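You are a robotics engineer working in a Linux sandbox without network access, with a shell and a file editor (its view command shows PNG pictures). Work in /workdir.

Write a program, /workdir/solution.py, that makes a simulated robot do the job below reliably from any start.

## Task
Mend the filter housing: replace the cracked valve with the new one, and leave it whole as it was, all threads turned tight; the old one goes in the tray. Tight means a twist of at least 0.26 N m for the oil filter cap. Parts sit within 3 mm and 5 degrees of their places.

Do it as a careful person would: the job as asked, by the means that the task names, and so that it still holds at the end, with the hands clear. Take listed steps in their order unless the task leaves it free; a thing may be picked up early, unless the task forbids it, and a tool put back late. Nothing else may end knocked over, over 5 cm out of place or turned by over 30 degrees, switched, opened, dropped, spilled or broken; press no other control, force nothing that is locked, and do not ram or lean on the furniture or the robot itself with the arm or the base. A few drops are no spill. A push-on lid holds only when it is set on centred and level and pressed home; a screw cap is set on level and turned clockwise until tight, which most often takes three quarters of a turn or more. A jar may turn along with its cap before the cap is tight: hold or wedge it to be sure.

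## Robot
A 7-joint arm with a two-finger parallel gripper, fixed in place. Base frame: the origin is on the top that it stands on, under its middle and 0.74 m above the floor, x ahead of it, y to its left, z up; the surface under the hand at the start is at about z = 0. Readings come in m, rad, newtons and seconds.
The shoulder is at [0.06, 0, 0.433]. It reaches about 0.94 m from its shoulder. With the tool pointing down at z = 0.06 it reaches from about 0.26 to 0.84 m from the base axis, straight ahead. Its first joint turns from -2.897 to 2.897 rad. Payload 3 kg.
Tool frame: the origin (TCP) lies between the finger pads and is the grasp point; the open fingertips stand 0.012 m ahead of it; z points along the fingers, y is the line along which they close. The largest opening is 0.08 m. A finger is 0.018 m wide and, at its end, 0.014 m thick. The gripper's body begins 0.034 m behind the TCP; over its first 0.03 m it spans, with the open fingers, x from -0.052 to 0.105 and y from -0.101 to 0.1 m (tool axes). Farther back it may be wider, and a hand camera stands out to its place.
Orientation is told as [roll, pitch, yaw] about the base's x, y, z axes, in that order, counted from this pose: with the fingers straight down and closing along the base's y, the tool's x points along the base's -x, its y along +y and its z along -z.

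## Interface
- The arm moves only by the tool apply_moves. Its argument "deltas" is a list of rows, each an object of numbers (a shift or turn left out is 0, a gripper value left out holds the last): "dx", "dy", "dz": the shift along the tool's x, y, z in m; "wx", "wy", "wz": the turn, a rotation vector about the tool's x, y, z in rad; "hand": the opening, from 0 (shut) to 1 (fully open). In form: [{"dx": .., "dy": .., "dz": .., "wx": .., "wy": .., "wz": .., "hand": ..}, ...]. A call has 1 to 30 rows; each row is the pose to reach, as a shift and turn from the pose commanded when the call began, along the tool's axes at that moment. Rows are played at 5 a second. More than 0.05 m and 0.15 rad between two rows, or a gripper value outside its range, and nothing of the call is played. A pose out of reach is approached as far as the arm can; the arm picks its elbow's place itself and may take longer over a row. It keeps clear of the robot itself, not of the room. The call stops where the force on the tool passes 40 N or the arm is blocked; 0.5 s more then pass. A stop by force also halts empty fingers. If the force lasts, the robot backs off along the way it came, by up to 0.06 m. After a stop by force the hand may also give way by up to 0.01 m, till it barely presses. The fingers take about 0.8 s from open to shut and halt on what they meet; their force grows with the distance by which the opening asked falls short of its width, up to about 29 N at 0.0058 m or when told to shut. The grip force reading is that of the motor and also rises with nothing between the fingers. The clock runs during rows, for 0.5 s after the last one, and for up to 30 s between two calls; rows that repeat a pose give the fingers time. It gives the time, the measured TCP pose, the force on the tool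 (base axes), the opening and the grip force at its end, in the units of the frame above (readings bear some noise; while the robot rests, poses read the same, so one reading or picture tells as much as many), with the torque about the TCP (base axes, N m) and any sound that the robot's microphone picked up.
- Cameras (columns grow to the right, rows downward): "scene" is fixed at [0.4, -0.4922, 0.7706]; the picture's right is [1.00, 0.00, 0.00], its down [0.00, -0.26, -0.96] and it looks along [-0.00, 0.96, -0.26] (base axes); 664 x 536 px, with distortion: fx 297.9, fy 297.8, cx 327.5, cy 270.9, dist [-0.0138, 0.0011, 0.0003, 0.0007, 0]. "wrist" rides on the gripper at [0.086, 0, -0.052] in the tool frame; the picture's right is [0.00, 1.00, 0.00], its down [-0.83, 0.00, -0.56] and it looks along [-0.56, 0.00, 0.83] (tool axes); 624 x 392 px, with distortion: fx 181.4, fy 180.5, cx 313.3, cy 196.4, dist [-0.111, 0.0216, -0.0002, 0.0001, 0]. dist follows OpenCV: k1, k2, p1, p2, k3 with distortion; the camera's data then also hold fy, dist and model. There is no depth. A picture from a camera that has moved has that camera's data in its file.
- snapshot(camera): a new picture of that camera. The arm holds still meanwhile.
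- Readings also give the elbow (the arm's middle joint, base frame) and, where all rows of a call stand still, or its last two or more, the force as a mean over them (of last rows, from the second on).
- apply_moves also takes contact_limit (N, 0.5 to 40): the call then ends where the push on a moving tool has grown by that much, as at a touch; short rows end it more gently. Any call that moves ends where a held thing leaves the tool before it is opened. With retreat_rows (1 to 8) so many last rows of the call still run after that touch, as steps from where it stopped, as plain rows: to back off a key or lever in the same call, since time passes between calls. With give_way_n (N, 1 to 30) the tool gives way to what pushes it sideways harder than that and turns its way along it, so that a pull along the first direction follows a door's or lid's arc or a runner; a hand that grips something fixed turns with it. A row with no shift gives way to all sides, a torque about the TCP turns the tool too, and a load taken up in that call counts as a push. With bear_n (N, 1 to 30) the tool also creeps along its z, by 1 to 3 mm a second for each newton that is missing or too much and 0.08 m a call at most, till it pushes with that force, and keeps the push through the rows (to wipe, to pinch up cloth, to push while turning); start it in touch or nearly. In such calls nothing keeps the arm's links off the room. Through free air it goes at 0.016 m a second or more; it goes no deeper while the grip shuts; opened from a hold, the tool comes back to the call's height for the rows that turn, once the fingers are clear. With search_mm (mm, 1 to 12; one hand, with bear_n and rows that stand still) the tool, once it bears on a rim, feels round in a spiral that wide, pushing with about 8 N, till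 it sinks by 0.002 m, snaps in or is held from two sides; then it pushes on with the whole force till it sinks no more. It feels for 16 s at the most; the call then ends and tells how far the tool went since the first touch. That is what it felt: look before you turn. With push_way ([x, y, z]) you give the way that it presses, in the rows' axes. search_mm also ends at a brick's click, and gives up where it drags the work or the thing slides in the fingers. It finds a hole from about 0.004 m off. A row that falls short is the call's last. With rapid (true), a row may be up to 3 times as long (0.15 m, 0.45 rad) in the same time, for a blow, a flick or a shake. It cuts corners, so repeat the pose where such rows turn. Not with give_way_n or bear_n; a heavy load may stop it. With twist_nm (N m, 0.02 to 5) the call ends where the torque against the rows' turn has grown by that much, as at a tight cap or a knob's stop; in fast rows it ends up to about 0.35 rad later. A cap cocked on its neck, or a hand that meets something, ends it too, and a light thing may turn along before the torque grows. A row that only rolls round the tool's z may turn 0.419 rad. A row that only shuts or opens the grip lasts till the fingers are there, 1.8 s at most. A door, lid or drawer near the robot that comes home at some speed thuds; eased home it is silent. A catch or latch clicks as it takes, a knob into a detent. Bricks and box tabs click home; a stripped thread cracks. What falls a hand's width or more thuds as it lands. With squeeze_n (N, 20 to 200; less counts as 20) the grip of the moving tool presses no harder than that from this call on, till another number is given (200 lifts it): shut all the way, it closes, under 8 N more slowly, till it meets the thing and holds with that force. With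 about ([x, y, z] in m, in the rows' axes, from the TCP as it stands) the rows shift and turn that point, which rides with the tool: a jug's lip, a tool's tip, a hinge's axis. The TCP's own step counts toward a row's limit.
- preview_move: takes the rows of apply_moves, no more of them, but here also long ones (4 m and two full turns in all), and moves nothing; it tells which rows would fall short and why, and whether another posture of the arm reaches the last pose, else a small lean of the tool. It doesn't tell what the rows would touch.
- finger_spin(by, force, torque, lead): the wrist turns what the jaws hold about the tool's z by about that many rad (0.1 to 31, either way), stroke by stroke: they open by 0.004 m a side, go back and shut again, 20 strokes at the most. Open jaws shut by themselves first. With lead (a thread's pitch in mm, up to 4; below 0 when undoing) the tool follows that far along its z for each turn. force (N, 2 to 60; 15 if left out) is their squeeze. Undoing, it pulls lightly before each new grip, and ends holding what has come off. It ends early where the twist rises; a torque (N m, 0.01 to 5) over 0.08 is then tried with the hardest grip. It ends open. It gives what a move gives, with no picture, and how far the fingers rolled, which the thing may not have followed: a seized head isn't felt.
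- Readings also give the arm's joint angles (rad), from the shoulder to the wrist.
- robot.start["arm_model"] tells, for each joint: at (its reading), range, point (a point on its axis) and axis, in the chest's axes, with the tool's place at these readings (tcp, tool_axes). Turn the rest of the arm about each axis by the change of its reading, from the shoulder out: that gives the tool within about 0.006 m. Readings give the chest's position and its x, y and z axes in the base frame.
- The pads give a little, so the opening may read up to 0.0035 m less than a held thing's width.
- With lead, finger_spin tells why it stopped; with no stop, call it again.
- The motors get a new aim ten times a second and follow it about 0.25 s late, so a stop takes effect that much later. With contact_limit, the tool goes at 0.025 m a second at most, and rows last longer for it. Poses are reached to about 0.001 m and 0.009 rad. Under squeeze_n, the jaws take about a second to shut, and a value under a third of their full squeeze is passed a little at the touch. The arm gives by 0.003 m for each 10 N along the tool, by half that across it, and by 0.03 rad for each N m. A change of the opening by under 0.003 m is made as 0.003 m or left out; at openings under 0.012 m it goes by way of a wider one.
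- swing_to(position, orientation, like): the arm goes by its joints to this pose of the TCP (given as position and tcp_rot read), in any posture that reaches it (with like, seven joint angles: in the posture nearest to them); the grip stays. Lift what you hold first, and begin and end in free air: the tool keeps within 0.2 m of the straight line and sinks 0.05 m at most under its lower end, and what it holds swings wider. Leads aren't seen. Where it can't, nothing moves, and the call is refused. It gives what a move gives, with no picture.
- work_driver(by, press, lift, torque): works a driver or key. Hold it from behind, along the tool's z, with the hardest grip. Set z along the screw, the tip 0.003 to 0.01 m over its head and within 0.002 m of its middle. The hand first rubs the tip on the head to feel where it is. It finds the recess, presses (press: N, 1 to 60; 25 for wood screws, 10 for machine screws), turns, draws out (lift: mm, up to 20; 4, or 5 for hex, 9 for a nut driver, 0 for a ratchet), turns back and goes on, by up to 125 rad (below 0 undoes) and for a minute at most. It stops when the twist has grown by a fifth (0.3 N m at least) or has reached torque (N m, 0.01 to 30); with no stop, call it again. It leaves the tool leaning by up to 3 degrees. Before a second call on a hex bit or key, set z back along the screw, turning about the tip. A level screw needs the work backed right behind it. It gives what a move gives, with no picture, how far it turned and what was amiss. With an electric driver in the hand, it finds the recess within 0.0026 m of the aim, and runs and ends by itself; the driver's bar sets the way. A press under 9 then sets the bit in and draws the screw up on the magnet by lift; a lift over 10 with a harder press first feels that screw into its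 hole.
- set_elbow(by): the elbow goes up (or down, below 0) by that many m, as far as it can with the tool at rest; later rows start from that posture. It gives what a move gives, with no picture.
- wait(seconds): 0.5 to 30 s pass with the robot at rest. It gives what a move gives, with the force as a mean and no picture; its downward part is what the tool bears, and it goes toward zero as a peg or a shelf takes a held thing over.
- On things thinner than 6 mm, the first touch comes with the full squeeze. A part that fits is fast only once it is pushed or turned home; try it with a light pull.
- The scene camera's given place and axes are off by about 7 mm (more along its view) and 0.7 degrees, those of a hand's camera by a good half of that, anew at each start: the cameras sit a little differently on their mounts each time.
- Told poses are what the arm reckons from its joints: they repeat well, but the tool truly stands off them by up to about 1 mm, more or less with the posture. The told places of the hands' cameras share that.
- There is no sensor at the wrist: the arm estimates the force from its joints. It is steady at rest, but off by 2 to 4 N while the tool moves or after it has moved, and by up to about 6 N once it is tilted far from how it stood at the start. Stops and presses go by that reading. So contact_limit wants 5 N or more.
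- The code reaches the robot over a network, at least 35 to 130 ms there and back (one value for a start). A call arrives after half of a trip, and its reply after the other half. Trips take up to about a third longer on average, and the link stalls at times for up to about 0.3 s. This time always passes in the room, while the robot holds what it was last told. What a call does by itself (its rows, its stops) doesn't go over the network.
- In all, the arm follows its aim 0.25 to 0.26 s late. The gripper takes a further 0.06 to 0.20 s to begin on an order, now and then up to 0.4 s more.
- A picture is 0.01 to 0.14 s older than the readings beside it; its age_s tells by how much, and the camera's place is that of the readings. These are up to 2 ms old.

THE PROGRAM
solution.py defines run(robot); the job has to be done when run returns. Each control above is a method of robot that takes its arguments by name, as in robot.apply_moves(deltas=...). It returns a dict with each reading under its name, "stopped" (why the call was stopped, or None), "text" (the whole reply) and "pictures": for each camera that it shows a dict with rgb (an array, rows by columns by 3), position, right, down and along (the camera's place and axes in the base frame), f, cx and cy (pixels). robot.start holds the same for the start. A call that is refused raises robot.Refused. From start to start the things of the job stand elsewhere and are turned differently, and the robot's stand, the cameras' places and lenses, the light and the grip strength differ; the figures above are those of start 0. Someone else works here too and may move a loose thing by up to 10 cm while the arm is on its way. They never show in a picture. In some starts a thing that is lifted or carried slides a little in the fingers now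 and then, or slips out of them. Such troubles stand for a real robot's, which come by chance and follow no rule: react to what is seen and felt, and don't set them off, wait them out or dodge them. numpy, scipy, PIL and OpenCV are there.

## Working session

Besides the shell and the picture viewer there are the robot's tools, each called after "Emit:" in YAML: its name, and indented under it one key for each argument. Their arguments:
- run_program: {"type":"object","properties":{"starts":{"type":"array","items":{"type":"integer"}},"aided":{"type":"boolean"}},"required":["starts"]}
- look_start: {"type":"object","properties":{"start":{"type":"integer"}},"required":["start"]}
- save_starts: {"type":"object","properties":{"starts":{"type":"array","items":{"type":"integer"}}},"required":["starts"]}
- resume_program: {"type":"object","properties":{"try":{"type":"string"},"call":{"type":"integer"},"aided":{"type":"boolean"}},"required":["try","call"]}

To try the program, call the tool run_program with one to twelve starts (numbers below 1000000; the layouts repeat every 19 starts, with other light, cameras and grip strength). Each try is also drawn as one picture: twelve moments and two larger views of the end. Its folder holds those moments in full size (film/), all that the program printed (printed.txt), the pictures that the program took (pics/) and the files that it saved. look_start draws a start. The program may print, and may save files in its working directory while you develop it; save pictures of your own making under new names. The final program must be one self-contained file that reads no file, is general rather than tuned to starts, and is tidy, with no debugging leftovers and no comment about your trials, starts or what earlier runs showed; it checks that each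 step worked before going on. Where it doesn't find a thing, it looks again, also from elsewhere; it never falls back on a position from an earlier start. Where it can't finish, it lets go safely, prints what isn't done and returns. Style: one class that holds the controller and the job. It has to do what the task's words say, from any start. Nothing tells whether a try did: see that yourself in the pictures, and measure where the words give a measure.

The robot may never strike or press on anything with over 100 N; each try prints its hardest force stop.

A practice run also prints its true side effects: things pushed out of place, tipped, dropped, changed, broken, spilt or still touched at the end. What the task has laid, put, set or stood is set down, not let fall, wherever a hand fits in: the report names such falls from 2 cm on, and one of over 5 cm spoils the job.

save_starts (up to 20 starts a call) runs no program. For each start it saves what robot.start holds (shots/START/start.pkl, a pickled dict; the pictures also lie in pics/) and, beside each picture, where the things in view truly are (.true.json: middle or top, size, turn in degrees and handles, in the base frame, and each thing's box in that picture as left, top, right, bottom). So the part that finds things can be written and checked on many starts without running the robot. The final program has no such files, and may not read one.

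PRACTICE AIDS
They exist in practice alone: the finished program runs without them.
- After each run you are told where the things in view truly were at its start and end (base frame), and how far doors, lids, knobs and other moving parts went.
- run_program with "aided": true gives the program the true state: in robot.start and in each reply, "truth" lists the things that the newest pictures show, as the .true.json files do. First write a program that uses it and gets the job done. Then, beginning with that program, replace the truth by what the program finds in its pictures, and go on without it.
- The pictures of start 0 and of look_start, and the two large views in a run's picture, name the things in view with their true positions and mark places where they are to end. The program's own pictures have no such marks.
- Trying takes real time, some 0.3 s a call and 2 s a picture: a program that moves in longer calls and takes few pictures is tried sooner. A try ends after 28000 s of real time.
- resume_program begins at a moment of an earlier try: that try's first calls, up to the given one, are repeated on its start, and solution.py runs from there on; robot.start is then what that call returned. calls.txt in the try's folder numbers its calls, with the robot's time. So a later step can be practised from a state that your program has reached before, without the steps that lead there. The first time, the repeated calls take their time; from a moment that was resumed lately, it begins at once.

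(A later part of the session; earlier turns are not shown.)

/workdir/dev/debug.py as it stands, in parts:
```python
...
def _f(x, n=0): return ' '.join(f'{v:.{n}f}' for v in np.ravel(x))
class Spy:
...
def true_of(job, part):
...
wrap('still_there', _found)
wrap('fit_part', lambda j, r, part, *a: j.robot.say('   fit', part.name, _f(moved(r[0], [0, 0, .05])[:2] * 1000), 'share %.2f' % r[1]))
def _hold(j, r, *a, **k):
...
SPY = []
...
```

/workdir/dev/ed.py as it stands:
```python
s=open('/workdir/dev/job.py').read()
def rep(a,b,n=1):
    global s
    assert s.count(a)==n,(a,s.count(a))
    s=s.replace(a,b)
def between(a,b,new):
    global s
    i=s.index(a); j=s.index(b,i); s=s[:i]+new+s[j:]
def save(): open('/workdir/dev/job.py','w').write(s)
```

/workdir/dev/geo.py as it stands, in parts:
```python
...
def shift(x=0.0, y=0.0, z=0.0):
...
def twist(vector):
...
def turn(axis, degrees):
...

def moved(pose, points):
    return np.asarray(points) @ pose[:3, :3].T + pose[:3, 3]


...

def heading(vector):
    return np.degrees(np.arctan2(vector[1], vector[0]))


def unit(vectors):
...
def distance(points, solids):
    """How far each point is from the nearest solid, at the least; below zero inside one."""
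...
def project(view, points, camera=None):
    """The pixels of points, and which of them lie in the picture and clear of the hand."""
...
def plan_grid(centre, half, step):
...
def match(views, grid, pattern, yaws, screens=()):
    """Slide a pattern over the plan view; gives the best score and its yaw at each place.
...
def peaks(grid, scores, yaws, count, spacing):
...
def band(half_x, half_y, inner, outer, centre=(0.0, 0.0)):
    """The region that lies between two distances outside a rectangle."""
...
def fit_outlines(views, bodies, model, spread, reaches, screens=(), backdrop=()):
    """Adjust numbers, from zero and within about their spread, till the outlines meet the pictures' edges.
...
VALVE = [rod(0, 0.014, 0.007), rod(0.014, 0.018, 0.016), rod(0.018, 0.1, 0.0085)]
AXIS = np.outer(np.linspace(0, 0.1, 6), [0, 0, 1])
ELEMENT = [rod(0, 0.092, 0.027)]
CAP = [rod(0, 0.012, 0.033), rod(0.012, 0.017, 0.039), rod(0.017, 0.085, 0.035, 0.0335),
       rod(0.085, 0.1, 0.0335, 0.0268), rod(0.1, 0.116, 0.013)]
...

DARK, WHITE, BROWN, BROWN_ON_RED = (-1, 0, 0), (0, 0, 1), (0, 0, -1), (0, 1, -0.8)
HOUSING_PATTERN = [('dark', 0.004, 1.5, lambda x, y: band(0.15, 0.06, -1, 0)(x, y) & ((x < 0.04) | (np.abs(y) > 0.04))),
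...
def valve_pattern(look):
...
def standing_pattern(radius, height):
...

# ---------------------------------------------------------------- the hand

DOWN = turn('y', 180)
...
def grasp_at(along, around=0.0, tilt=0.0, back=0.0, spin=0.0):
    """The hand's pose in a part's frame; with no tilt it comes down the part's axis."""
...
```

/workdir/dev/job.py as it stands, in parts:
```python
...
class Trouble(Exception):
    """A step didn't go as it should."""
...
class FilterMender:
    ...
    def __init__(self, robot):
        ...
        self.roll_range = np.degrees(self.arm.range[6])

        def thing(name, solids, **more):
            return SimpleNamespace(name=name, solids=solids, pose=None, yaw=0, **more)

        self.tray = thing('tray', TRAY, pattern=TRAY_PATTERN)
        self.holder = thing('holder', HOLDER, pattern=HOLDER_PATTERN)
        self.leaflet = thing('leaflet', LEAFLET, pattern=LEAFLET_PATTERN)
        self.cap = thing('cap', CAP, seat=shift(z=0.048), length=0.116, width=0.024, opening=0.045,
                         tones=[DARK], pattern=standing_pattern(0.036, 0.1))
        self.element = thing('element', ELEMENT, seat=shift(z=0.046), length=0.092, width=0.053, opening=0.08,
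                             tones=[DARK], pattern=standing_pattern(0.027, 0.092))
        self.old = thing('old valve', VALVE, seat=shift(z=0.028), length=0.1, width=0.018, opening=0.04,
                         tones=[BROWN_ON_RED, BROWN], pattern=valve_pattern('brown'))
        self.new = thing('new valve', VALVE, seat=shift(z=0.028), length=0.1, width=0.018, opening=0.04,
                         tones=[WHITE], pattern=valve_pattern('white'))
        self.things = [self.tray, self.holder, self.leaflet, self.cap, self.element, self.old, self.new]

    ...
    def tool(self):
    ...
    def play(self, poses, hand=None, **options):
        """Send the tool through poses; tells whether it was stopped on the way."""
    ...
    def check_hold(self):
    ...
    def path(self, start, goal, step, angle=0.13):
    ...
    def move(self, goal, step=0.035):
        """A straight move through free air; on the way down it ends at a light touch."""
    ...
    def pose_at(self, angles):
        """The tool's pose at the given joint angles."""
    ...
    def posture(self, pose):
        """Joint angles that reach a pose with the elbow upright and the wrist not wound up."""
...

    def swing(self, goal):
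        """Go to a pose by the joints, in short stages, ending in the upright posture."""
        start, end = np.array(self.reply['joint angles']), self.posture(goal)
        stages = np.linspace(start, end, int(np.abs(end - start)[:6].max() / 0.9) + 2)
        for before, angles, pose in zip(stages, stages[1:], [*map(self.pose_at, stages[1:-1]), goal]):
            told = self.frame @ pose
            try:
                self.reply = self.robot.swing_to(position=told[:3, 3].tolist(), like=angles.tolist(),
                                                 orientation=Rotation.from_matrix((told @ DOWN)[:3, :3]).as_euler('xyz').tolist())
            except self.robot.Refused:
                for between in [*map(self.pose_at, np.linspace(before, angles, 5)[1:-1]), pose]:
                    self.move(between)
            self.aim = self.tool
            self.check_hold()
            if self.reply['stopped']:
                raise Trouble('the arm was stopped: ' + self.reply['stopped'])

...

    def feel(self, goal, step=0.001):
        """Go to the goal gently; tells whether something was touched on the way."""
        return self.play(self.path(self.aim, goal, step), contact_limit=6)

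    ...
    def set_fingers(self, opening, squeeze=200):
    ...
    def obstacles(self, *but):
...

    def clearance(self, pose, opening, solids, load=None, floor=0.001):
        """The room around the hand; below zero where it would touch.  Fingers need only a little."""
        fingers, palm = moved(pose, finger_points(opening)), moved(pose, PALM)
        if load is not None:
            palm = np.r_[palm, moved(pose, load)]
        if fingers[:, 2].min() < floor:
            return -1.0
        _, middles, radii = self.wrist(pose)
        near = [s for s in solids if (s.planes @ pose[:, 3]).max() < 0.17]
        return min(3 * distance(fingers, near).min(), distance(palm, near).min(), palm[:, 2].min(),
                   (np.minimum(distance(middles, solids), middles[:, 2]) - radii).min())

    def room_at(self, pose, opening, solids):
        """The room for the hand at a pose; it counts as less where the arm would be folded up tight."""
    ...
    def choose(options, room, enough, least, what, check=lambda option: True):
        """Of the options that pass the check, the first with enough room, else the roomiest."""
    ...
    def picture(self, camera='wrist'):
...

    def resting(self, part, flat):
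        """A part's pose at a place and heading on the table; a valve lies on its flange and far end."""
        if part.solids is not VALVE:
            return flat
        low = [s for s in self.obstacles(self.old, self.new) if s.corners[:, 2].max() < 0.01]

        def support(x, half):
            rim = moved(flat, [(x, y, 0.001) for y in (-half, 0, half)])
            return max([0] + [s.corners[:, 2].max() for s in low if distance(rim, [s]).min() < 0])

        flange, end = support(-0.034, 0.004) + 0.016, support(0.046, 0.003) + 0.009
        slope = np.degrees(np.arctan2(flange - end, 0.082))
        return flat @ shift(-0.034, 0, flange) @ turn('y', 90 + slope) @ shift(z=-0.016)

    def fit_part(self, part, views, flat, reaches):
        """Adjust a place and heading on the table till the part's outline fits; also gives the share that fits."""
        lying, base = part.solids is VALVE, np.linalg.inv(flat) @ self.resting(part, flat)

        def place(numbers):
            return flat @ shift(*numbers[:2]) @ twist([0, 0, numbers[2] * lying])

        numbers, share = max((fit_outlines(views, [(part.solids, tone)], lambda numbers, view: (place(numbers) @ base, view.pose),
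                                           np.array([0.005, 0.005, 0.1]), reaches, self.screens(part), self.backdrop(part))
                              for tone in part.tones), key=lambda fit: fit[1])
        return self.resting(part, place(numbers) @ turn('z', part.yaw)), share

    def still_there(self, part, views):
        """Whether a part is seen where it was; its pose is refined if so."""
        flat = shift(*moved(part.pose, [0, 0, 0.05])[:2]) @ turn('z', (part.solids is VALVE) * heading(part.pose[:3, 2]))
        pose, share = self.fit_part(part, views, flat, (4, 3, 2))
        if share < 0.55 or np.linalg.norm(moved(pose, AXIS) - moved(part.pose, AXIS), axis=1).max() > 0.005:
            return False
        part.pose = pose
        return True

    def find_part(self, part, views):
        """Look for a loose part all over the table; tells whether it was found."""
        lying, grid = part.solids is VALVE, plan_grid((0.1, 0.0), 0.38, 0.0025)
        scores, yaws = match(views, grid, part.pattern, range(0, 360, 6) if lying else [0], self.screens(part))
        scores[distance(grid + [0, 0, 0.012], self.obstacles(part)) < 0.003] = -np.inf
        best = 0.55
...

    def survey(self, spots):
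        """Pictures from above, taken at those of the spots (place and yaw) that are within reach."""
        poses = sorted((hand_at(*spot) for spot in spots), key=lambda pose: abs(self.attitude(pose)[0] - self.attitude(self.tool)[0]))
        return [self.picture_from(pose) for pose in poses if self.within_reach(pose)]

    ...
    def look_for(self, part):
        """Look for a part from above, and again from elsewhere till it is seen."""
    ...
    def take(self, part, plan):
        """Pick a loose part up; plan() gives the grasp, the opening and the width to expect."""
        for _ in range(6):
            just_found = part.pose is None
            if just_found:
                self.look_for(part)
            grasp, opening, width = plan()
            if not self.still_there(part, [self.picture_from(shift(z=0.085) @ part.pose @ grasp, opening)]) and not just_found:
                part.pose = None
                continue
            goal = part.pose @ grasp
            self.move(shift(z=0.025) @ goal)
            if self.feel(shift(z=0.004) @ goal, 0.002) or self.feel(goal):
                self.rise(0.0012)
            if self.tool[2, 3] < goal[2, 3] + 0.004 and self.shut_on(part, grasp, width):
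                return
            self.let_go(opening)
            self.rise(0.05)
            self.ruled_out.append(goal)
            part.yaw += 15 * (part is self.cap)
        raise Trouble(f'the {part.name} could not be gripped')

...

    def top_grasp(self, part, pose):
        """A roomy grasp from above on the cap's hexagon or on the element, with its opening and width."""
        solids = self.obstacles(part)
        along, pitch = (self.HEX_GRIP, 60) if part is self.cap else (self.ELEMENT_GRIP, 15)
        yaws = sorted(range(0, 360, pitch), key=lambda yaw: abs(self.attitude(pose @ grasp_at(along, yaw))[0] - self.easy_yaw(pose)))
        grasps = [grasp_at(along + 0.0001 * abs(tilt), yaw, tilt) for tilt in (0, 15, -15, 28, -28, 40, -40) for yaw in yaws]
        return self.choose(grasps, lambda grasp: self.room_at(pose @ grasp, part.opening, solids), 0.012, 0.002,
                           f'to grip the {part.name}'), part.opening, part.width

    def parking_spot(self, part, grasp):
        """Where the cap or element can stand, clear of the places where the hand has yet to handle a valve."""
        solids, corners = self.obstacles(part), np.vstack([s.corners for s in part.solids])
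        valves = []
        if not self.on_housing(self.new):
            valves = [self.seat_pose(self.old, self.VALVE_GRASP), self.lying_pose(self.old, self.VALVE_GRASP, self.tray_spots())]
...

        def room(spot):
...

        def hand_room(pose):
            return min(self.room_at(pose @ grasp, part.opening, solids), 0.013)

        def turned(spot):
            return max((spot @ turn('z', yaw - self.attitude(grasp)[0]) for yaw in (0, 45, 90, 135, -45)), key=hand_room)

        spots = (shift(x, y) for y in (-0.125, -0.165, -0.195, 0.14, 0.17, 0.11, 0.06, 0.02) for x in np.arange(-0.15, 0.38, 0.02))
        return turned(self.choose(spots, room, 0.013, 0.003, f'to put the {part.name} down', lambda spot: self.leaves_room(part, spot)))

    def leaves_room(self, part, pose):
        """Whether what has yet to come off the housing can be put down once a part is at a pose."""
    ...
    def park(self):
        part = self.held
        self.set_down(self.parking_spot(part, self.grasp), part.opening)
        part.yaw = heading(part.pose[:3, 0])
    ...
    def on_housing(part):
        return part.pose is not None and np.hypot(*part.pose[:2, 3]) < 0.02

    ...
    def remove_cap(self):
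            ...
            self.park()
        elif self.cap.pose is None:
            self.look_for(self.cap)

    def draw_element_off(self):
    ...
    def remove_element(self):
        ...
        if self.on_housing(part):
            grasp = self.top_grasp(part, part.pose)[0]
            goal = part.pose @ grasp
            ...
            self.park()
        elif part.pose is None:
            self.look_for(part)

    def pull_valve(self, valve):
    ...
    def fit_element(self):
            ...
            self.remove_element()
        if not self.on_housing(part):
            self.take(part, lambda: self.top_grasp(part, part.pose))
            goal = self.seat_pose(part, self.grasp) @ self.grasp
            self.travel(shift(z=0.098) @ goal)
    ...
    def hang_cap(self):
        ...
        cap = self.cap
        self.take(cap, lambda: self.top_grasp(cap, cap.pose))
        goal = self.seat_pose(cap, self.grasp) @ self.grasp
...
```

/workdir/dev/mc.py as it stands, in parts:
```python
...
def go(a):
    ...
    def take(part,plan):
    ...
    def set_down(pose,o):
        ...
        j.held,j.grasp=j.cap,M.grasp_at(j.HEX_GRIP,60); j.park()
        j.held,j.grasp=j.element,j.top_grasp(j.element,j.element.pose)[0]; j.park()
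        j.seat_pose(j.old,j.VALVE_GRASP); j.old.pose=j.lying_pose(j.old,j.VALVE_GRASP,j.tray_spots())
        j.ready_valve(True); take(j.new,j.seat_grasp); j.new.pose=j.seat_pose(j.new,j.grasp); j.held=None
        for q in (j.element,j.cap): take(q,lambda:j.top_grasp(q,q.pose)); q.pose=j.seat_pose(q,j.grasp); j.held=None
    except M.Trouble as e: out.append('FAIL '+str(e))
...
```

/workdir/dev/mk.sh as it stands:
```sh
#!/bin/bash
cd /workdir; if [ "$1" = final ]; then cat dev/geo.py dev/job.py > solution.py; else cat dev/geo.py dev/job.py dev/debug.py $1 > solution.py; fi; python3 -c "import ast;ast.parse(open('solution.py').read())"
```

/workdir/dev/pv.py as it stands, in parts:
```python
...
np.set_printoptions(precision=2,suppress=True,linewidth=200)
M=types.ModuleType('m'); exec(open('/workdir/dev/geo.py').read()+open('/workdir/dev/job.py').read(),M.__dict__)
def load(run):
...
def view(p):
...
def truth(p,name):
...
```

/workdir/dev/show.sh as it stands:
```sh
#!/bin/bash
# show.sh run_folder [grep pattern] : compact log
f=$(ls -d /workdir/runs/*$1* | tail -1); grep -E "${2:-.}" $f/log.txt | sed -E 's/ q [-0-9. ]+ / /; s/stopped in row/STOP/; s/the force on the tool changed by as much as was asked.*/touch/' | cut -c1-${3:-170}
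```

View /workdir/runs/035_start72/film.png

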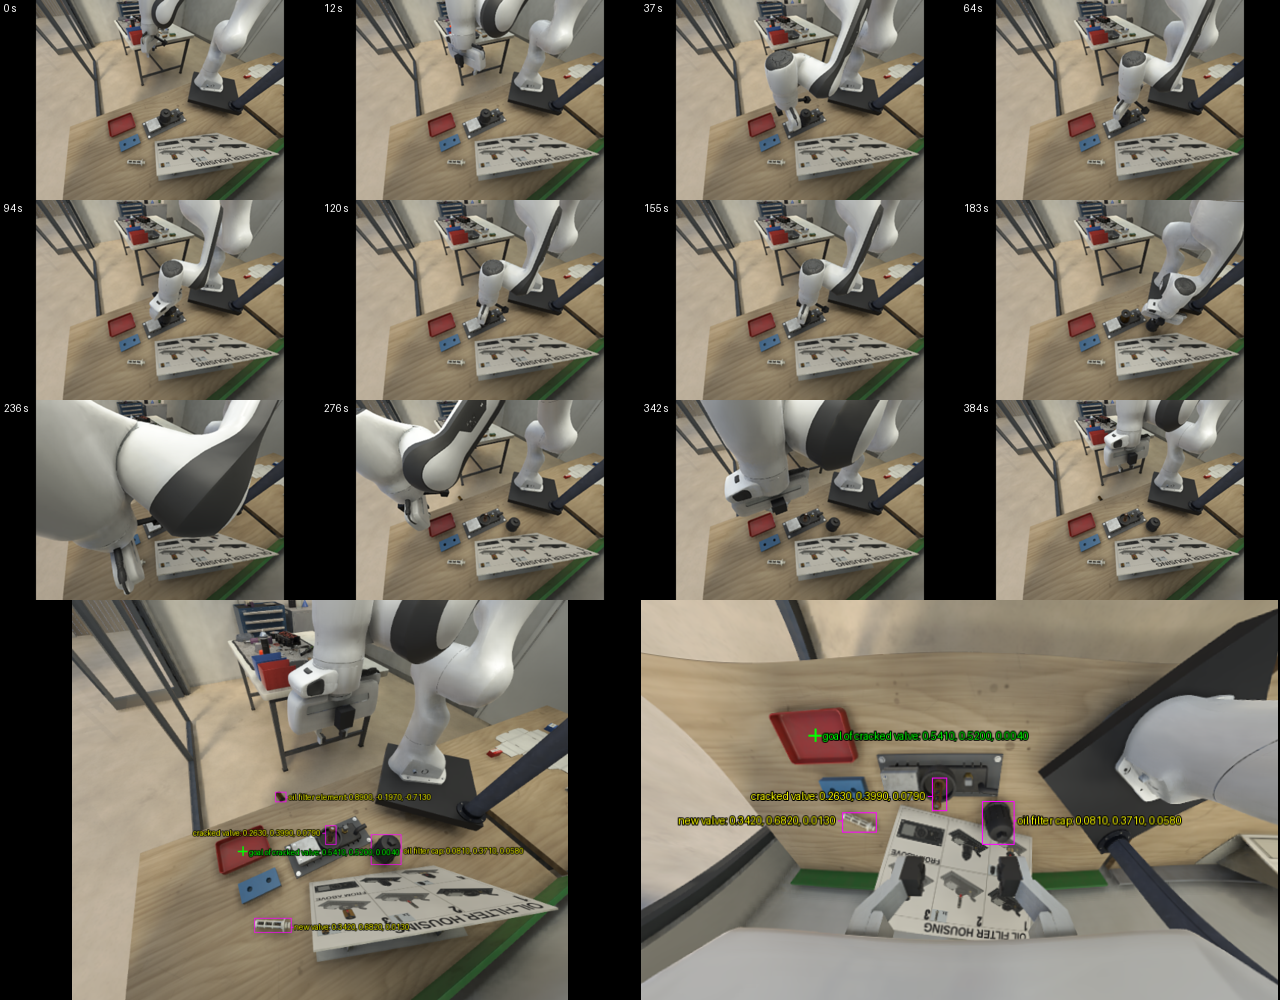

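```bash
cd /workdir && python3 - <<'E'
import sys; sys.path.insert(0,'/workdir/dev')
from ed import *
between("    def swing(self","    def feel(self",'''    def route(self, start, goal, fineness=1):
        """Joint angles and poses in short stages from a posture to a pose, all at that pose's height."""
        end = self.posture(goal)
        stages = np.linspace(start, end, fineness * int(np.abs(end - start)[:6].max() / 0.4 + 1) + 1)
        return [(angles, at_height(goal[2, 3], self.pose_at(angles))) for angles in stages[:-1]] + [(end, goal)]

    def swing(self, goal):
        """Go across to a pose by the joints, so as to arrive in the upright posture."""
        for angles, pose in self.route(np.array(self.reply['joint angles']), goal)[1:]:
            told = self.frame @ pose
            try:
                self.reply = self.robot.swing_to(position=told[:3, 3].tolist(), like=angles.tolist(),
                                                 orientation=Rotation.from_matrix((told @ DOWN)[:3, :3]).as_euler('xyz').tolist())
            except self.robot.Refused:
                self.move(pose, 0.02)
            self.aim = self.tool
            self.check_hold()
            if self.reply['stopped']:
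                raise Trouble('the arm was stopped: ' + self.reply['stopped'])

    def rise(self, by, step=0.02):
        self.move(shift(z=by) @ self.tool, step)

    def travel(self, goal, opening=None):
        """Go up as far as is needed to clear everything, swing across, and go down to the goal."""
        solids, gap = self.obstacles(self.held), max(self.gap, opening or 0)
        load = self.held and moved(np.linalg.inv(self.grasp), np.vstack([s.corners for s in self.held.solids]))
        margin = 0.018 if self.held else 0.03
        for _ in range(3):
            start = self.tool
            for height in np.arange(min(max(start[2, 3], goal[2, 3]), 0.4), 0.42, 0.012):
                higher = height > start[2, 3] + 0.002
                angles = self.posture(at_height(height, start)) if higher else np.array(self.reply['joint angles'])
                if all(self.clearance(pose, gap, solids, load, floor=margin, leeway=1) > margin
                       for _, pose in self.route(angles, at_height(height, goal), 12)):
                    break
            if not higher:
                break
            self.move(at_height(height, start), 0.02)
        self.swing(at_height(height, goal))
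        if opening is not None and abs(opening - self.gap) > 0.002:
            self.set_fingers(opening)
        if height > goal[2, 3] + 0.002:
            self.move(goal)

''')
rep('''def clearance(self, pose, opening, solids, load=None, floor=0.001):
        """The room around the hand; below zero where it would touch.  Fingers need only a little."""''',
'''def clearance(self, pose, opening, solids, load=None, floor=0.001, leeway=3):
        """The room around the hand; below zero where it would touch.  That around the fingers counts leeway times."""''')
rep("min(3 * distance(fingers, near).min()","min(leeway * distance(fingers, near).min()")
rep("(s.planes @ pose[:, 3]).max() < 0.17]","(s.planes @ pose[:, 3]).max() < 0.2]")
rep("for y in (-0.125, -0.165, -0.195, 0.14, 0.17, 0.11, 0.06, 0.02) for x","for y in (0.11, 0.14, -0.125, -0.165, -0.195, 0.17, 0.06, 0.02) for x")
rep("for yaw in (0, 45, 90, 135, -45)), key=hand_room)","for yaw in (0, 45, 90, 135, -45, -90, 180, -135)),\n                       key=hand_room)")
save()
g=open('dev/geo.py').read()
g=g.replace('''def moved(pose, points):''','''def at_height(z, pose):
    return shift(z=z - pose[2, 3]) @ pose


def moved(pose, points):''')
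open('dev/geo.py','w').write(g)
E
OMP_NUM_THREADS=1 OPENBLAS_NUM_THREADS=1 python3 dev/mc.py 2; dev/show.sh 035_start72 . 130 | sed -n 10,24p; dev/show.sh 035_start60 . 130 | grep -B4 -A1 -m1 slipped;  dev/show.sh 035_start61 "FOUND|TROUBLE|share" 130
```

```text
0 T12 new(100,-160)h0r20 cap(350,110)r55 ele(-110,110)r16 T13 T16 T86 cpu 3
1 T11 new(100,-160)h-30r17 cap(250,140)r13 ele(-130,110)r15 T12 T15 T13 cpu 3
2 F4 new(100,-160)h0r23 cap(310,140)r29 ele(-130,110)r14 T13 T14 T29 cpu 4
3 T6 new(80,-160)h0r12 cap(-150,140)r18 ele(-70,110)r15 T13 T15 T26 cpu 3
4 T10 new(80,-160)h-30r13 cap(10,140)r32 ele(-150,110)r14 T12 T14 T32 cpu 2
5 T12 new(80,-160)h0r12 cap(-130,-165)r13 ele(-70,-125)r15 T13 T15 T13 cpu 2
6 T6 new(80,-160)h-60r12 cap(370,60)r47 ele(-70,-195)r6 T12 T16 T31 cpu 4
7 F17 new(100,-160)h180r32 cap(170,110)r35 ele(-150,110)r26 T18 T23 T35 cpu 3
8 F15 new(100,-160)h0r23 cap(-90,-165)r21 ele(-150,-195)r7 T13 T20 T21 cpu 3
9 F7 new(100,-160)h180r32 cap(-150,110)r13 ele(-130,-125)r13 T18 T13 T21 cpu 2
10 T17 new(100,-160)h0r20 cap(190,140)r22 ele(-150,110)r15 T13 T32 T26 cpu 2
11 T13 new(100,-160)h0r20 cap(-150,140)r29 ele(-70,110)r15 T13 T15 T40 cpu 2
12 F14 new(100,-160)h0r23 cap(210,140)r30 ele(50,110)r13 T13 T13 T12 cpu 2
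13 T12 new(100,-160)h0r20 cap(-90,-165)r13 ele(330,110)r6 T13 T44 T13 cpu 3
14 cap(-130,-125)r13 ele(-150,110)r14 F4 new(60,-160)h90r30 T10 T34 T13 cpu 4
15 T5 new(100,-160)h-60r20 cap(-150,110)r17 ele(-70,-125)r14 T12 T14 T17 cpu 4
16 T15 new(100,-160)h0r18 cap(-90,-165)r22 ele(-150,-195)r8 T13 T21 T22 cpu 3
17 F10 new(100,-160)h180r35 cap(-150,110)r27 ele(-110,-125)r16 T17 T16 T27 cpu 4
18 T13 new(100,-160)h0r20 cap(-150,140)r14 ele(-70,110)r15 T13 T15 T24 cpu 2
10 move<calibrate<find_housing t34 p 0.4 -1.2 220.0 F 2 1 1 Tz0.10 gap80.0 
11 snapshot picture<calibrate<find_housing
12 move<calibrate<find_housing t37 p 99.7 0.1 219.2 F -1 0 -1 Tz-0.08 gap80.0 
13 snapshot picture<calibrate<find_housing
14 move<calibrate<find_housing t40 p 0.5 -20.1 220.6 F 1 0 -1 Tz-0.05 gap80.0 
15 snapshot picture<calibrate<find_housing
16 move<calibrate<find_housing t42 p 140.2 20.7 309.2 F 0 0 -1 Tz-0.16 gap80.0 
17 snapshot picture<calibrate<find_housing
   fit new valve 256 146 share 0.72
   fit new valve 255 146 share 0.36
   FOUND new valve 256.5 146.2 13.1 err 1.6 2.1 0.1 tilt 95/94
18 swing<travel<grip_cap t58 p -0.2 -0.2 308.8 F 0 0 -0 Tz0.02 gap80.0 
19 set_fingers<travel<grip_cap t59 p -0.0 -0.2 309.0 F 1 0 -0 Tz0.01 gap44.9 
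20 move<travel<grip_cap t64 p 0.2 0.5 196.5 F 1 1 1 Tz0.11 gap44.9 
21 move<travel<grip_cap t65 p 0.2 0.6 192.0 F 1 0 1 Tz0.10 gap44.9 
156 set_fingers<shut_on<take t328 p 117.9 -158.5 16.3 F 1 -3 -1 Tz-0.17 gap18.1 
157 set_fingers<shut_on<take t328 p 117.9 -158.5 16.3 F 1 -3 -1 Tz-0.17 gap18.1 
158 move<rise<fit_valve t330 p 117.5 -158.6 56.7 F 0 -3 1 Tz-0.10 gap18.1 
159 move<travel<fit_valve t331 p 117.2 -158.5 174.7 F 0 -2 1 Tz-0.07 gap0.0 STOP 6: the held thing left the tool; the commanded po
   TROUBLE the new valve slipped out of the fingers
160 set_fingers<let_go<recover t332 p 117.6 -158.5 174.9 F -0 -2 1 Tz-0.07 gap30.0 
   fit new valve 302 126 share 0.70
   fit new valve 300 127 share 0.38
   fit new valve 295 168 share 0.29
   fit new valve 306 172 share 0.23
   fit new valve 245 160 share 0.25
   fit new valve 239 165 share 0.15
   fit new valve 256 111 share 0.17
   fit new valve 265 107 share 0.11
   FOUND new valve 302.0 125.8 13.1 err 1.2 1.4 0.1 tilt 95/94
   fit new valve 301 126 share 0.89
   FOUND new valve 300.6 125.9 13.1 err -0.3 1.4 0.1 tilt 95/94
   fit new valve 78 -164 share 0.64
   NOT FOUND new valve 77 -166 14
   fit cap -128 -165 share 0.98
   FOUND cap -128.5 -164.5 58.0 err 0.9 1.5 0.0 tilt 0/0
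   fit element -30 139 share 1.00
   FOUND element -29.9 139.1 46.0 err -0.2 1.3 0.0 tilt 0/0
   fit new valve 77 -166 share 0.69
   fit new valve 75 -169 share 0.51
   fit new valve 17 -139 share 0.23
   fit new valve 10 -135 share 0.13
   fit new valve 69 -126 share 0.21
   fit new valve 73 -124 share 0.13
   fit new valve 21 -180 share 0.33
   fit new valve 19 -182 share 0.10
   FOUND new valve 77.2 -165.8 13.1 err 0.1 0.6 -0.9 tilt 95/95
   fit new valve 77 -166 share 0.59
   FOUND new valve 76.7 -165.6 13.1 err -0.4 0.9 -0.9 tilt 95/95
   fit element -31 140 share 0.75
   FOUND element -30.5 139.6 46.0 err -0.7 1.8 0.0 tilt 0/0
   fit cap -129 -166 share 0.97
   FOUND cap -128.9 -165.6 58.0 err 0.5 0.4 0.0 tilt 0/0
   fit cap -132 -167 share 0.07
   NOT FOUND cap -96 -206 58
   fit cap -70 -173 share 0.14
   fit cap -97 -207 share 0.77
   FOUND cap -96.7 -207.2 58.0 err -1.1 -1.5 0.0 tilt 0/0
   fit cap -95 -205 share 0.97
   FOUND cap -94.9 -205.0 58.0 err 0.7 0.7 0.0 tilt 0/0
   fit cap -95 -206 share 1.00
   FOUND cap -95.0 -205.8 58.0 err 0.6 -0.1 0.0 tilt 0/0
   fit cap -95 -205 share 1.00
   FOUND cap -94.9 -205.4 58.0 err 0.6 0.3 0.0 tilt 0/0
   fit cap -95 -205 share 1.00
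   FOUND cap -94.8 -204.9 58.0 err 1.5 1.6 0.0 tilt 0/0
```

```bash
cd /workdir && python3 - <<'E'
import sys; sys.path.insert(0,'/workdir/dev')
from ed import *
rep("""        spots = (shift(x, y) for y in (0.11, 0.14, -0.125, -0.165, -0.195, 0.17, 0.06, 0.02) for x in np.arange(-0.15, 0.38, 0.02))
        return turned(self.choose(spots, room, 0.013, 0.003, f'to put the {part.name} down', lambda spot: self.leaves_room(part, spot)))
""","""        return turned(self.choose(PARKING, room, 0.013, 0.003, f'to put the {part.name} down',
                                  lambda spot: self.leaves_room(part, spot)))
""")
between("        self.cap = thing(","        self.things =",'''        self.cap = thing('cap', CAP, seat=shift(z=0.048), length=0.116, width=0.024, opening=0.045, tones=[DARK],
                         rests=((0.0145, 0.039), (0.085, 0.0335)), standing=standing_pattern(0.036, 0.1),
                         lying=lying_pattern(0.05, 0.035))
        self.element = thing('element', ELEMENT, seat=shift(z=0.046), length=0.092, width=0.053, opening=0.08, tones=[DARK],
                             rests=((0.002, 0.027), (0.09, 0.027)), standing=standing_pattern(0.027, 0.092),
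                             lying=lying_pattern(0.046, 0.027))
        valve = dict(seat=shift(z=0.028), length=0.1, width=0.018, opening=0.04, rests=((0.016, 0.016), (0.098, 0.009)),
                     standing=None)
        self.old = thing('old valve', VALVE, tones=[BROWN_ON_RED, BROWN, BROWN_ON_DARK], lying=valve_pattern('brown'), **valve)
        self.new = thing('new valve', VALVE, tones=[WHITE], lying=valve_pattern('white'), **valve)
''')
between("    def resting","    def survey",'''    def resting(self, part, flat):
        """The pose of a part that lies on its side, with its middle at a place and heading on the table."""
        low = [s for s in self.obstacles(part) if s.corners[:, 2].max() < 0.01]

        def height(along, radius):
            rim = moved(flat, [(along - part.length / 2, y, 0.001) for y in (-0.004, 0, 0.004)])
            return radius + max([0] + [s.corners[:, 2].max() for s in low if distance(rim, [s]).min() < 0])

        foot, head = part.rests
        slope = np.degrees(np.arctan2(height(*foot) - height(*head), head[0] - foot[0]))
        return flat @ shift(foot[0] - part.length / 2, 0, height(*foot)) @ turn('y', 90 + slope) @ shift(z=-foot[0])

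    def fit_part(self, part, views, pose, reaches, aloft=False):
        """Adjust a part's place and heading, if aloft also its height and slope, till its outline fits.

        Gives the share of the outline that fits, and the pose.
        """
        middle, across = moved(pose, [0, 0, part.length / 2]), unit(np.cross([0, 0, 1], pose[:3, 2]))
        spread = np.array([0.005, 0.005, 0.1, 0.008, 0.2][:5 if aloft else 2 + on_its_side(pose)])

        def place(numbers):
            x, y, yaw, z, slope = np.r_[numbers, 0, 0, 0][:5]
            return shift(*middle + [x, y, z]) @ twist([0, 0, yaw]) @ twist(across * slope) @ shift(*-middle) @ pose

        backdrop = [] if aloft else self.backdrop(part)
        screens = [] if aloft or middle[2] > 0.04 and on_its_side(pose) else self.screens(part)
        numbers, share = max((fit_outlines(views, [(part.solids, tone)], lambda numbers, view: (place(numbers), view.pose),
                                           spread, reaches, screens, backdrop) for tone in part.tones), key=lambda fit: fit[1])
        return share, place(numbers)

    def still_there(self, part, views):
        """Whether a part is seen where it was; its pose is refined if so."""
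        share, pose = self.fit_part(part, views, part.pose, (4, 3, 2))
        if share < 0.55 or np.linalg.norm(moved(pose, AXIS) - moved(part.pose, AXIS), axis=1).max() > 0.005:
            return False
        part.pose = pose
        return True

    def guesses(self, part, views, pattern, yaws, lift=0.0):
        """The places and headings at which a pattern, lifted off the table by so much, matches best."""
        grid = plan_grid((0.1, 0.0), 0.38, 0.0025)
        pattern = [(look, height + lift, *rest) for look, height, *rest in pattern]
        scores, turns = match(views, grid, pattern, yaws, () if lift else self.screens(part))
        scores[distance(grid + [0, 0, 0.012 + 1.2 * lift], self.obstacles(part)) < 0.003] = -np.inf
        return [flat for score, flat in peaks(grid, scores, turns, 2 if lift else 4, 0.04) if score > 0.45]

    def sightings(self, part, views):
        """The poses that a loose part may have, each with the share of its outline that is seen there.

        It may stand or lie on the table; a valve may also lie across the housing.
        """
        if part.standing:
            for flat in self.guesses(part, views, part.standing, [0]):
                yield self.fit_part(part, views, flat @ turn('z', part.yaw), (6, 4, 2))
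        for flat, way in product(self.guesses(part, views, part.lying, range(0, 360, 6)), (0, 180)):
            share, pose = self.fit_part(part, views, self.resting(part, flat @ turn('z', way)), (6, 4, 2))
            yield share, self.resting(part, shift(*moved(pose, [0, 0, part.length / 2])[:2]) @ turn('z', heading(pose[:3, 2])))
        for lift in (0.052, 0.035, 0.018) if not part.standing and len(views) > 3 else ():
            for flat, way in product(self.guesses(part, views, part.lying, range(0, 360, 6), lift), (0, 180)):
                start = shift(z=lift + 0.013) @ flat @ turn('z', way) @ turn('y', 90) @ shift(z=-part.length / 2)
                yield self.fit_part(part, views, start, (8, 6, 4, 3, 2), aloft=True)

    def find_part(self, part, views):
        """Look for a loose part all over the table; tells whether it was found."""
        best = 0.55
        for count, (share, pose) in enumerate(self.sightings(part, views)):
            if share > best:
                best, part.pose = share, pose
            if best > 0.7 and (count % 2 or not on_its_side(part.pose)):
                break
        return best > 0.55

''')
rep("""    def top_grasp(self, part, pose):
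        \"\"\"A roomy grasp from above on the cap's hexagon or on the element, with its opening and width.\"\"\"
        solids = self.obstacles(part)
""","""    def top_grasp(self, part):
        \"\"\"A roomy grasp from above on the cap's hexagon or on the element, with its opening and width.\"\"\"
        solids, pose = self.obstacles(part), part.pose
        if on_its_side(pose):
            raise Trouble(f'the {part.name} has toppled')
""")
rep("self.top_grasp(part, part.pose)","self.top_grasp(part)",2)
rep("self.top_grasp(cap, cap.pose)","self.top_grasp(cap)")
rep("""    def parking_spot(self""",'''    def slanting_grasp(self, part):
        """A grasp on the toppled cap or element that leans by half a right angle, so that it also suits it standing."""
        solids = self.obstacles(part)
        if part is self.cap:
            width, grasps = 0.068, [grasp_at(0.08, around, tilt, 0.005) for around, tilt in product((0, 12, -12), (-45, -40, -50))]
        else:
            width, grasps = 0.054, [grasp_at(0.07, around, tilt, 0.004) for around, tilt in product((0, 15, -15), (-45, -40))]
        return self.choose(grasps, lambda grasp: self.room_at(part.pose @ grasp, 0.08, solids), 0.012, 0.001,
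                           f'to stand the {part.name} up'), 0.08, width

    def stand_up(self, part):
        """See to it that the loose cap or element stands on the table."""
        if part.pose is None:
            self.look_for(part)
        if on_its_side(part.pose):
            self.take(part, lambda: self.slanting_grasp(part))
            self.park()

    def parking_spot(self''')
rep("self.set_down(self.parking_spot(part, self.grasp), part.opening)","self.set_down(self.parking_spot(part, self.grasp), self.held_gap + 0.024)")
rep("return min(self.room_at(pose @ grasp, part.opening, solids), 0.013)","return min(self.room_at(pose @ grasp, 0.08, solids), 0.013)")
rep("""        elif self.cap.pose is None:
            self.look_for(self.cap)
""","""        self.stand_up(self.cap)
""")
rep("""        elif part.pose is None:
            self.look_for(part)
""","""        self.stand_up(part)
""")
rep("""        if not self.on_housing(part):
            self.take(part, lambda""","""        if not self.on_housing(part):
            self.stand_up(part)
            self.take(part, lambda""")
rep("        self.take(cap, lambda","        self.stand_up(cap)\n        self.take(cap, lambda")
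rep("return part.pose is not None and np.hypot(*part.pose[:2, 3]) < 0.02","return part.pose is not None and np.hypot(*part.pose[:2, 3]) < 0.02 and not on_its_side(part.pose)")
rep("        for _ in range(6):\n            just_found","        misses = 0\n        for _ in range(8):\n            just_found")
rep("            part.yaw += 15 * (part is self.cap)\n","""            misses += 1
            if part is self.cap and not on_its_side(part.pose):
                part.pose = part.pose @ turn('z', -15 * misses * (-1) ** misses)
                part.yaw = heading(part.pose[:3, 0])
""")
save()
g=open('dev/geo.py').read()
g=g.replace('''def heading(vector):''','''def on_its_side(pose):
    return pose[2, 2] < 0.85


def heading(vector):''')
g=g.replace("DARK, WHITE, BROWN, BROWN_ON_RED = (-1, 0, 0), (0, 0, 1), (0, 0, -1), (0, 1, -0.8)","""# Places to stand a part: near the housing first, and rather behind it than toward the table's edge.
PARKING = [shift(x, y) for x, y in sorted(
    product(np.arange(-0.15, 0.38, 0.02), (0.11, 0.14, 0.17, 0.06, 0.02, -0.125, -0.165, -0.195)),
    key=lambda spot: spot[0] + 0.3 * abs(spot[1]) + 0.2 * (spot[1] < 0))]

DARK, WHITE, BROWN, BROWN_ON_RED, BROWN_ON_DARK = (-1, 0, 0), (0, 0, 1), (0, 0, -1), (0, 1, -0.8), (1, 0, -1)""")
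g=g.replace('''# ---------------------------------------------------------------- the hand''','''def lying_pattern(half, radius):
    return [('dark', radius, 1.5, band(half - 0.003, radius - 0.003, -1, 0)), ('dark', radius, -1.2, band(half, radius, 0.004, 0.014))]


# ---------------------------------------------------------------- the hand''')
open('dev/geo.py','w').write(g)
d=open('dev/debug.py').read()
d=d.replace("_f(moved(r[0], [0, 0, .05])[:2] * 1000), 'share %.2f' % r[1])","_f(moved(r[1], [0, 0, part.length / 2]) * 1000), 'h%.0f t%.0f share %.2f' % (heading(r[1][:3, 2]), np.degrees(np.arccos(min(r[1][2, 2], 1))), r[0]))").replace("lambda j, r, part, *a:","lambda j, r, part, *a, **k:")
open('dev/debug.py','w').write(d)
m=open('dev/mc.py').read().replace("j.top_grasp(j.element,j.element.pose)","j.top_grasp(j.element)").replace("j.top_grasp(q,q.pose)","j.top_grasp(q)")
open('dev/mc.py','w').write(m)
E
cat > dev/x2.py <<'E'


# harness: drop each removed part once, shortly after it has left the housing
import random
def run(robot):
    spy = Spy(robot); SPY.append(spy); job = FilterMender(spy); spy.job = job; t = time.process_time()
    rnd = random.Random(int(abs(robot.start['position'][0]) * 1e6)); todo = [getattr(job, n) for n in DROP]
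    swing = job.swing
    def dropping(goal):
        if any(job.held is p for p in todo) and np.hypot(*job.load[:2, 3]) < .03:
            todo[:] = [p for p in todo if p is not job.held]; way = unit((goal[:3, 3] - job.tool[:3, 3]) * [1, 1, 0])
            d = rnd.uniform(0.0, FAR); name = job.held.name
            job.move(shift(*way * d) @ job.tool); g = job.held_gap; job.held_gap = 0
            job.play([shift(*way * k * d / 8) @ job.aim for k in (1, 2, 3)], min((g + .012) / .08, 1)); job.robot.wait(seconds=6)
            job.picture('scene'); job.picture(); c, tilt = true_of(job, job.held)
            if c is None: job.picture('scene'); c, tilt = true_of(job, job.held)
            print('DROPPED', name, 'at %.0f' % (d * 1000), '->', None if c is None else _f(c * 1000), tilt)
            job.held_gap = 1; job.check_hold()
        swing(goal)
    job.swing = dropping
    job.fit_valve = job.fit_element = job.fit_cap = lambda: None
    try: job.run()
    except Exception: traceback.print_exc(limit=-3, file=sys.stdout); traceback.print_exc(file=spy.log)
    print('calls', spy.n, 'sim', job.reply['time'], 'cpu', round(time.process_time() - t))
    spy.log.close(); pickle.dump(spy.pics, open('pics.pkl', 'wb'))
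DROP = ['element', 'old']; FAR = 0.07
E
dev/mk.sh dev/x2.py; OMP_NUM_THREADS=1 OPENBLAS_NUM_THREADS=1 python3 dev/mc.py 1 | cut -c1-110
```

```text
multiprocessing.pool.RemoteTraceback: 
"""
Traceback (most recent call last):
  File "/workdir/dev/mc.py", line 20, in go
    j.held,j.grasp=j.cap,M.grasp_at(j.HEX_GRIP,60); j.park()
                                                    ~~~~~~^^
  File "<string>", line 980, in park
TypeError: unsupported operand type(s) for +: 'NoneType' and 'float'
"""

The above exception was the direct cause of the following exception:

Traceback (most recent call last):
  File "/workdir/dev/mc.py", line 29, in <module>
    R=Pool(os.cpu_count()).map(go,[(st,s) for st in sts for s in range(n)],1)
TypeError: unsupported operand type(s) for +: 'NoneType' and 'float'
```

Emit:
run_program:
  starts: [0,2,4,10,11,18]
  aided: true

```text
start 0: the program ran to its end; ended at 460 s after 220 calls; force stops 0; side effects: valve old was dropped, not set down; picture: runs/036_start0/film.png
truly, at the start (base frame, m): new valve middle [0.274, 0.618, 0.013], turned -174.0 degrees; oil filter cap middle [0.23, 0.364, 0.106], turned 45.0 degrees; scrap tray top [0.505, 0.485, 0.004], turned 45.0 degrees; tray middle [0.505, 0.485, 0.014], turned 45.0 degrees; valve holder middle [0.392, 0.569, 0.01], turned 45.0 degrees
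truly, at the end (base frame, m): oil filter element middle [0.101, 0.395, 0.046], turned 165.0 degrees; new valve middle [0.274, 0.618, 0.013], turned -174.0 degrees; oil filter cap middle [0.026, 0.358, 0.058], turned 105.0 degrees; cracked valve middle [0.091, 0.324, 0.014], turned 161.0 degrees; scrap tray top [0.505, 0.485, 0.004], turned 45.0 degrees; valve holder middle [0.392, 0.569, 0.01], turned 45.0 degrees; leaflet middle [0.063, 0.651, 0.133], turned 45.0 degrees; tray middle [0.505, 0.485, 0.014], turned 45.0 degrees
DROPPED element at 0 -> -6 2 169 7
remove_element: the element slipped out of the fingers
DROPPED old valve at 15 -> -127 69 14 95
remove_valve: the old valve slipped out of the fingers
remove_valve: there is no room to grip the old valve
remove_valve: there is no room to grip the old valve
remove_valve: there is no room to grip the old valve
remove_valve: there is no room to grip the old valve
Not done: remove valve, <lambda>, <lambda>, <lambda>
calls 220 sim 460.0 cpu 87

start 2: the program ran to its end; ended at 352 s after 171 calls; force stops 0; side effects: none; picture: runs/036_start2/film.png
truly, at the start (base frame, m): new valve middle [0.303, 0.553, 0.013], turned 11.0 degrees; oil filter cap middle [0.3, 0.364, 0.106], turned 45.0 degrees; scrap tray top [0.576, 0.485, 0.004], turned 45.0 degrees; leaflet middle [0.131, 0.602, 0.133], turned 44.0 degrees; valve holder middle [0.463, 0.569, 0.01], turned 45.0 degrees
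truly, at the end (base frame, m): oil filter element middle [0.148, 0.417, 0.027], turned 133.0 degrees; new valve middle [0.483, 0.323, 0.014], turned -32.0 degrees; oil filter cap middle [0.374, 0.163, 0.058], turned -75.0 degrees; cracked valve middle [0.299, 0.364, 0.079], turned 45.0 degrees; scrap tray top [0.576, 0.485, 0.004], turned 45.0 degrees; valve holder middle [0.463, 0.569, 0.01], turned 45.0 degrees; leaflet middle [0.131, 0.602, 0.133], turned 44.0 degrees; tray middle [0.576, 0.485, 0.014], turned 45.0 degrees
DROPPED element at 40 -> -71 145 27 90
remove_element: the element slipped out of the fingers
remove_element: there is no room to stand the element up
remove_element: there is no room to stand the element up
remove_element: there is no room to stand the element up
remove_element: there is no room to stand the element up
Not done: remove element, remove valve, <lambda>, <lambda>, <lambda>
calls 171 sim 351.9 cpu 52

start 4: the program ran to its end; ended at 569 s after 250 calls; force stops 0; side effects: none; picture: runs/036_start4/film.png
truly, at the start (base frame, m): new valve middle [0.459, 0.701, 0.013], turned -52.0 degrees; oil filter cap middle [0.336, 0.4, 0.106], turned 45.0 degrees; scrap tray top [0.612, 0.52, 0.004], turned 45.0 degrees; leaflet middle [0.09, 0.553, 0.133], turned 58.0 degrees; valve holder middle [0.499, 0.605, 0.01], turned 45.0 degrees
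truly, at the end (base frame, m): oil filter element middle [0.311, 0.397, 0.165], turned 48.0 degrees; new valve middle [0.507, 0.342, 0.014], turned -32.0 degrees; oil filter cap middle [0.244, 0.506, 0.058], turned 60.0 degrees; cracked valve middle [0.335, 0.399, 0.079], turned 45.0 degrees; scrap tray top [0.612, 0.52, 0.004], turned 45.0 degrees
DROPPED element at 15 -> -19 16 165 29
remove_element: the element slipped out of the fingers
remove_element: the element was not found
remove_element: the element was not found
remove_element: the element was not found
remove_element: the element was not found
Not done: remove element, remove valve, <lambda>, <lambda>, <lambda>
calls 250 sim 569.1 cpu 169

start 10: the program ran to its end; ended at 349 s after 162 calls; force stops 0; side effects: none; picture: runs/036_start10/film.png
truly, at the start (base frame, m): new valve middle [0.333, 0.732, 0.013], turned 96.0 degrees; oil filter cap middle [0.265, 0.47, 0.106], turned 45.0 degrees; scrap tray top [0.541, 0.591, 0.004], turned 45.0 degrees; leaflet middle [0.009, 0.598, 0.133], turned 40.0 degrees
truly, at the end (base frame, m): oil filter element middle [0.142, 0.499, 0.026], turned 51.0 degrees; new valve middle [0.452, 0.425, 0.014], turned -39.0 degrees; oil filter cap middle [0.304, 0.276, 0.058], turned -75.0 degrees; cracked valve middle [0.264, 0.47, 0.079], turned 45.0 degrees; scrap tray top [0.541, 0.591, 0.004], turned 45.0 degrees; valve holder middle [0.428, 0.675, 0.01], turned 45.0 degrees; tray middle [0.541, 0.591, 0.014], turned 45.0 degrees; leaflet middle [0.009, 0.598, 0.133], turned 40.0 degrees
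DROPPED element at 64 -> -67 107 26 90
remove_element: the element slipped out of the fingers
remove_element: there is no room to stand the element up
remove_element: there is no room to stand the element up
remove_element: there is no room to stand the element up
remove_element: there is no room to stand the element up
Not done: remove element, remove valve, <lambda>, <lambda>, <lambda>
calls 162 sim 348.8 cpu 67

start 11: the program ran to its end; ended at 385 s after 183 calls; force stops 0; side effects: none; picture: runs/036_start11/film.png
truly, at the start (base frame, m): new valve middle [0.299, 0.706, 0.013], turned 82.0 degrees; oil filter cap middle [0.265, 0.47, 0.106], turned 45.0 degrees; scrap tray top [0.541, 0.591, 0.004], turned 45.0 degrees; leaflet middle [0.085, 0.738, 0.133], turned 43.0 degrees
truly, at the end (base frame, m): oil filter element middle [0.244, 0.472, 0.163], turned 50.0 degrees; new valve middle [0.45, 0.428, 0.013], turned -24.0 degrees; oil filter cap middle [0.061, 0.463, 0.058], turned -75.0 degrees; cracked valve middle [0.266, 0.471, 0.079], turned 45.0 degrees; scrap tray top [0.541, 0.591, 0.004], turned 45.0 degrees; leaflet middle [0.085, 0.738, 0.133], turned 43.0 degrees; valve holder middle [0.428, 0.675, 0.01], turned 45.0 degrees; tray middle [0.541, 0.591, 0.014], turned 45.0 degrees
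DROPPED element at 6 -> -13 15 167 23
remove_element: the element slipped out of the fingers
remove_element: the element could not be gripped
remove_element: the element could not be gripped
remove_element: the element could not be gripped
remove_element: the element could not be gripped
Not done: remove element, remove valve, <lambda>, <lambda>, <lambda>
calls 183 sim 385.3 cpu 53

start 18: the program ran to its end; ended at 459 s after 229 calls; force stops 0; side effects: none; picture: runs/036_start18/film.png
truly, at the start (base frame, m): new valve middle [0.374, 0.676, 0.013], turned 131.0 degrees; oil filter cap middle [0.336, 0.4, 0.106], turned 45.0 degrees; scrap tray top [0.612, 0.52, 0.004], turned 45.0 degrees; leaflet middle [0.075, 0.559, 0.133], turned 47.0 degrees
truly, at the end (base frame, m): 
DROPPED element at 29 -> None None
remove_element: the element slipped out of the fingers
DROPPED old valve at 52 -> None None
remove_valve: the old valve slipped out of the fingers
calls 229 sim 458.6 cpu 63
```

```bash
cd /workdir && python3 - <<'E'
import sys; sys.path.insert(0,'dev')
from pv import *
ims=[]
for run,idx in (('036_start2',(0,1)),('036_start4',(0,1,2,3))):
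    P=[p for p in load(run) if 'survey' in p['who']]
    for i in idx:
        p=P[i]; v=view(p); c=truth(p,'element'); im=p['pic']['rgb'][:,:,::-1]
        px=M.project(v,np.array([c[0] if c else [-.019,.016,.165]]))[0][0].astype(int)
        im=cv2.copyMakeBorder(np.ascontiguousarray(im),100,100,100,100,cv2.BORDER_CONSTANT); x,y=np.clip(px,0,[623,391])+100
        ims.append(cv2.resize(im[y-80:y+80,x-80:x+80],(400,400),interpolation=cv2.INTER_CUBIC))
cv2.imwrite('tmp/s.png',np.vstack([np.hstack(ims[:3]),np.hstack(ims[3:])]))
E
dev/show.sh 036_start18 "fit |FOUND|TROUBLE|RECOV|PROBE|HOLD" 140 | sed -n 1,60p | grep -v "share 0\.[0-3]"
```

```text
   fit new valve 224 170 13 h18 t95 share 0.85
   FOUND new valve 223.8 169.5 13.1 err 1.5 0.8 0.1 tilt 95/94
   fit new valve 223 169 13 h18 t95 share 0.86
   FOUND new valve 222.5 169.3 13.1 err 0.2 0.5 0.1 tilt 95/94
   HOLD new valve err -0.1 -0.4 0.3 tilt 94.9/94
   HOLD cap err -0.3 0.4 -0.4 tilt 0.1/0
   TROUBLE the element slipped out of the fingers
   fit cap -155 144 58 h0 t0 share 0.76
   NOT FOUND cap None
   fit cap -156 144 58 h0 t0 share 0.76
   FOUND cap -155.6 143.9 58.0 err None tilt 0/None
   fit new valve 98 -166 13 h3 t95 share 0.73
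   NOT FOUND new valve None
   fit new valve 97 -171 13 h2 t95 share 0.86
   fit new valve 98 -171 13 h-177 t95 share 0.62
   FOUND new valve 97.1 -170.8 13.1 err None tilt 95/None
   fit element -94 125 46 h0 t0 share 1.00
   FOUND element -93.6 124.8 46.0 err None tilt 0/None
   RECOVERED new valve 100 -165 14 t95; il filter cap -150 140 78 t0; ilter element 0 0 92 t0;
   TROUBLE the old valve slipped out of the fingers
   fit cap -156 144 58 h0 t0 share 0.94
   FOUND cap -155.5 143.8 58.0 err None tilt 0/None
   fit element -93 125 46 h0 t0 share 1.00
   FOUND element -93.5 124.6 46.0 err None tilt 0/None
   fit new valve 98 -172 13 h2 t95 share 0.94
   FOUND new valve 97.8 -171.8 13.1 err None tilt 95/None
   NOT FOUND old valve None
   fit old valve -13 12 72 h-178 t90 share 0.84
   fit old valve -14 12 74 h2 t88 share 0.48
   FOUND old valve -13.4 12.0 71.6 err None tilt 90/None
   RECOVERED new valve 100 -165 14 t95; il filter cap -150 140 78 t0; ilter element 0 0 92 t0;
   fit cap -156 144 58 h0 t0 share 0.93
   FOUND cap -155.7 143.9 58.0 err None tilt 0/None
   fit element -94 125 46 h0 t0 share 1.00
   FOUND element -93.6 124.6 46.0 err None tilt 0/None
   fit new valve 98 -171 13 h0 t95 share 0.89
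   FOUND new valve 97.7 -171.5 13.1 err None tilt 95/None
   NOT FOUND old valve None
   fit old valve -14 12 71 h-178 t90 share 0.82
   fit old valve -14 12 74 h2 t88 share 0.48
   FOUND old valve -13.7 12.2 71.0 err None tilt 90/None
   NOT FOUND old valve None
   HOLD old valve err None tilt 94.8/None
   HOLD old valve err None tilt 94.9/None
```

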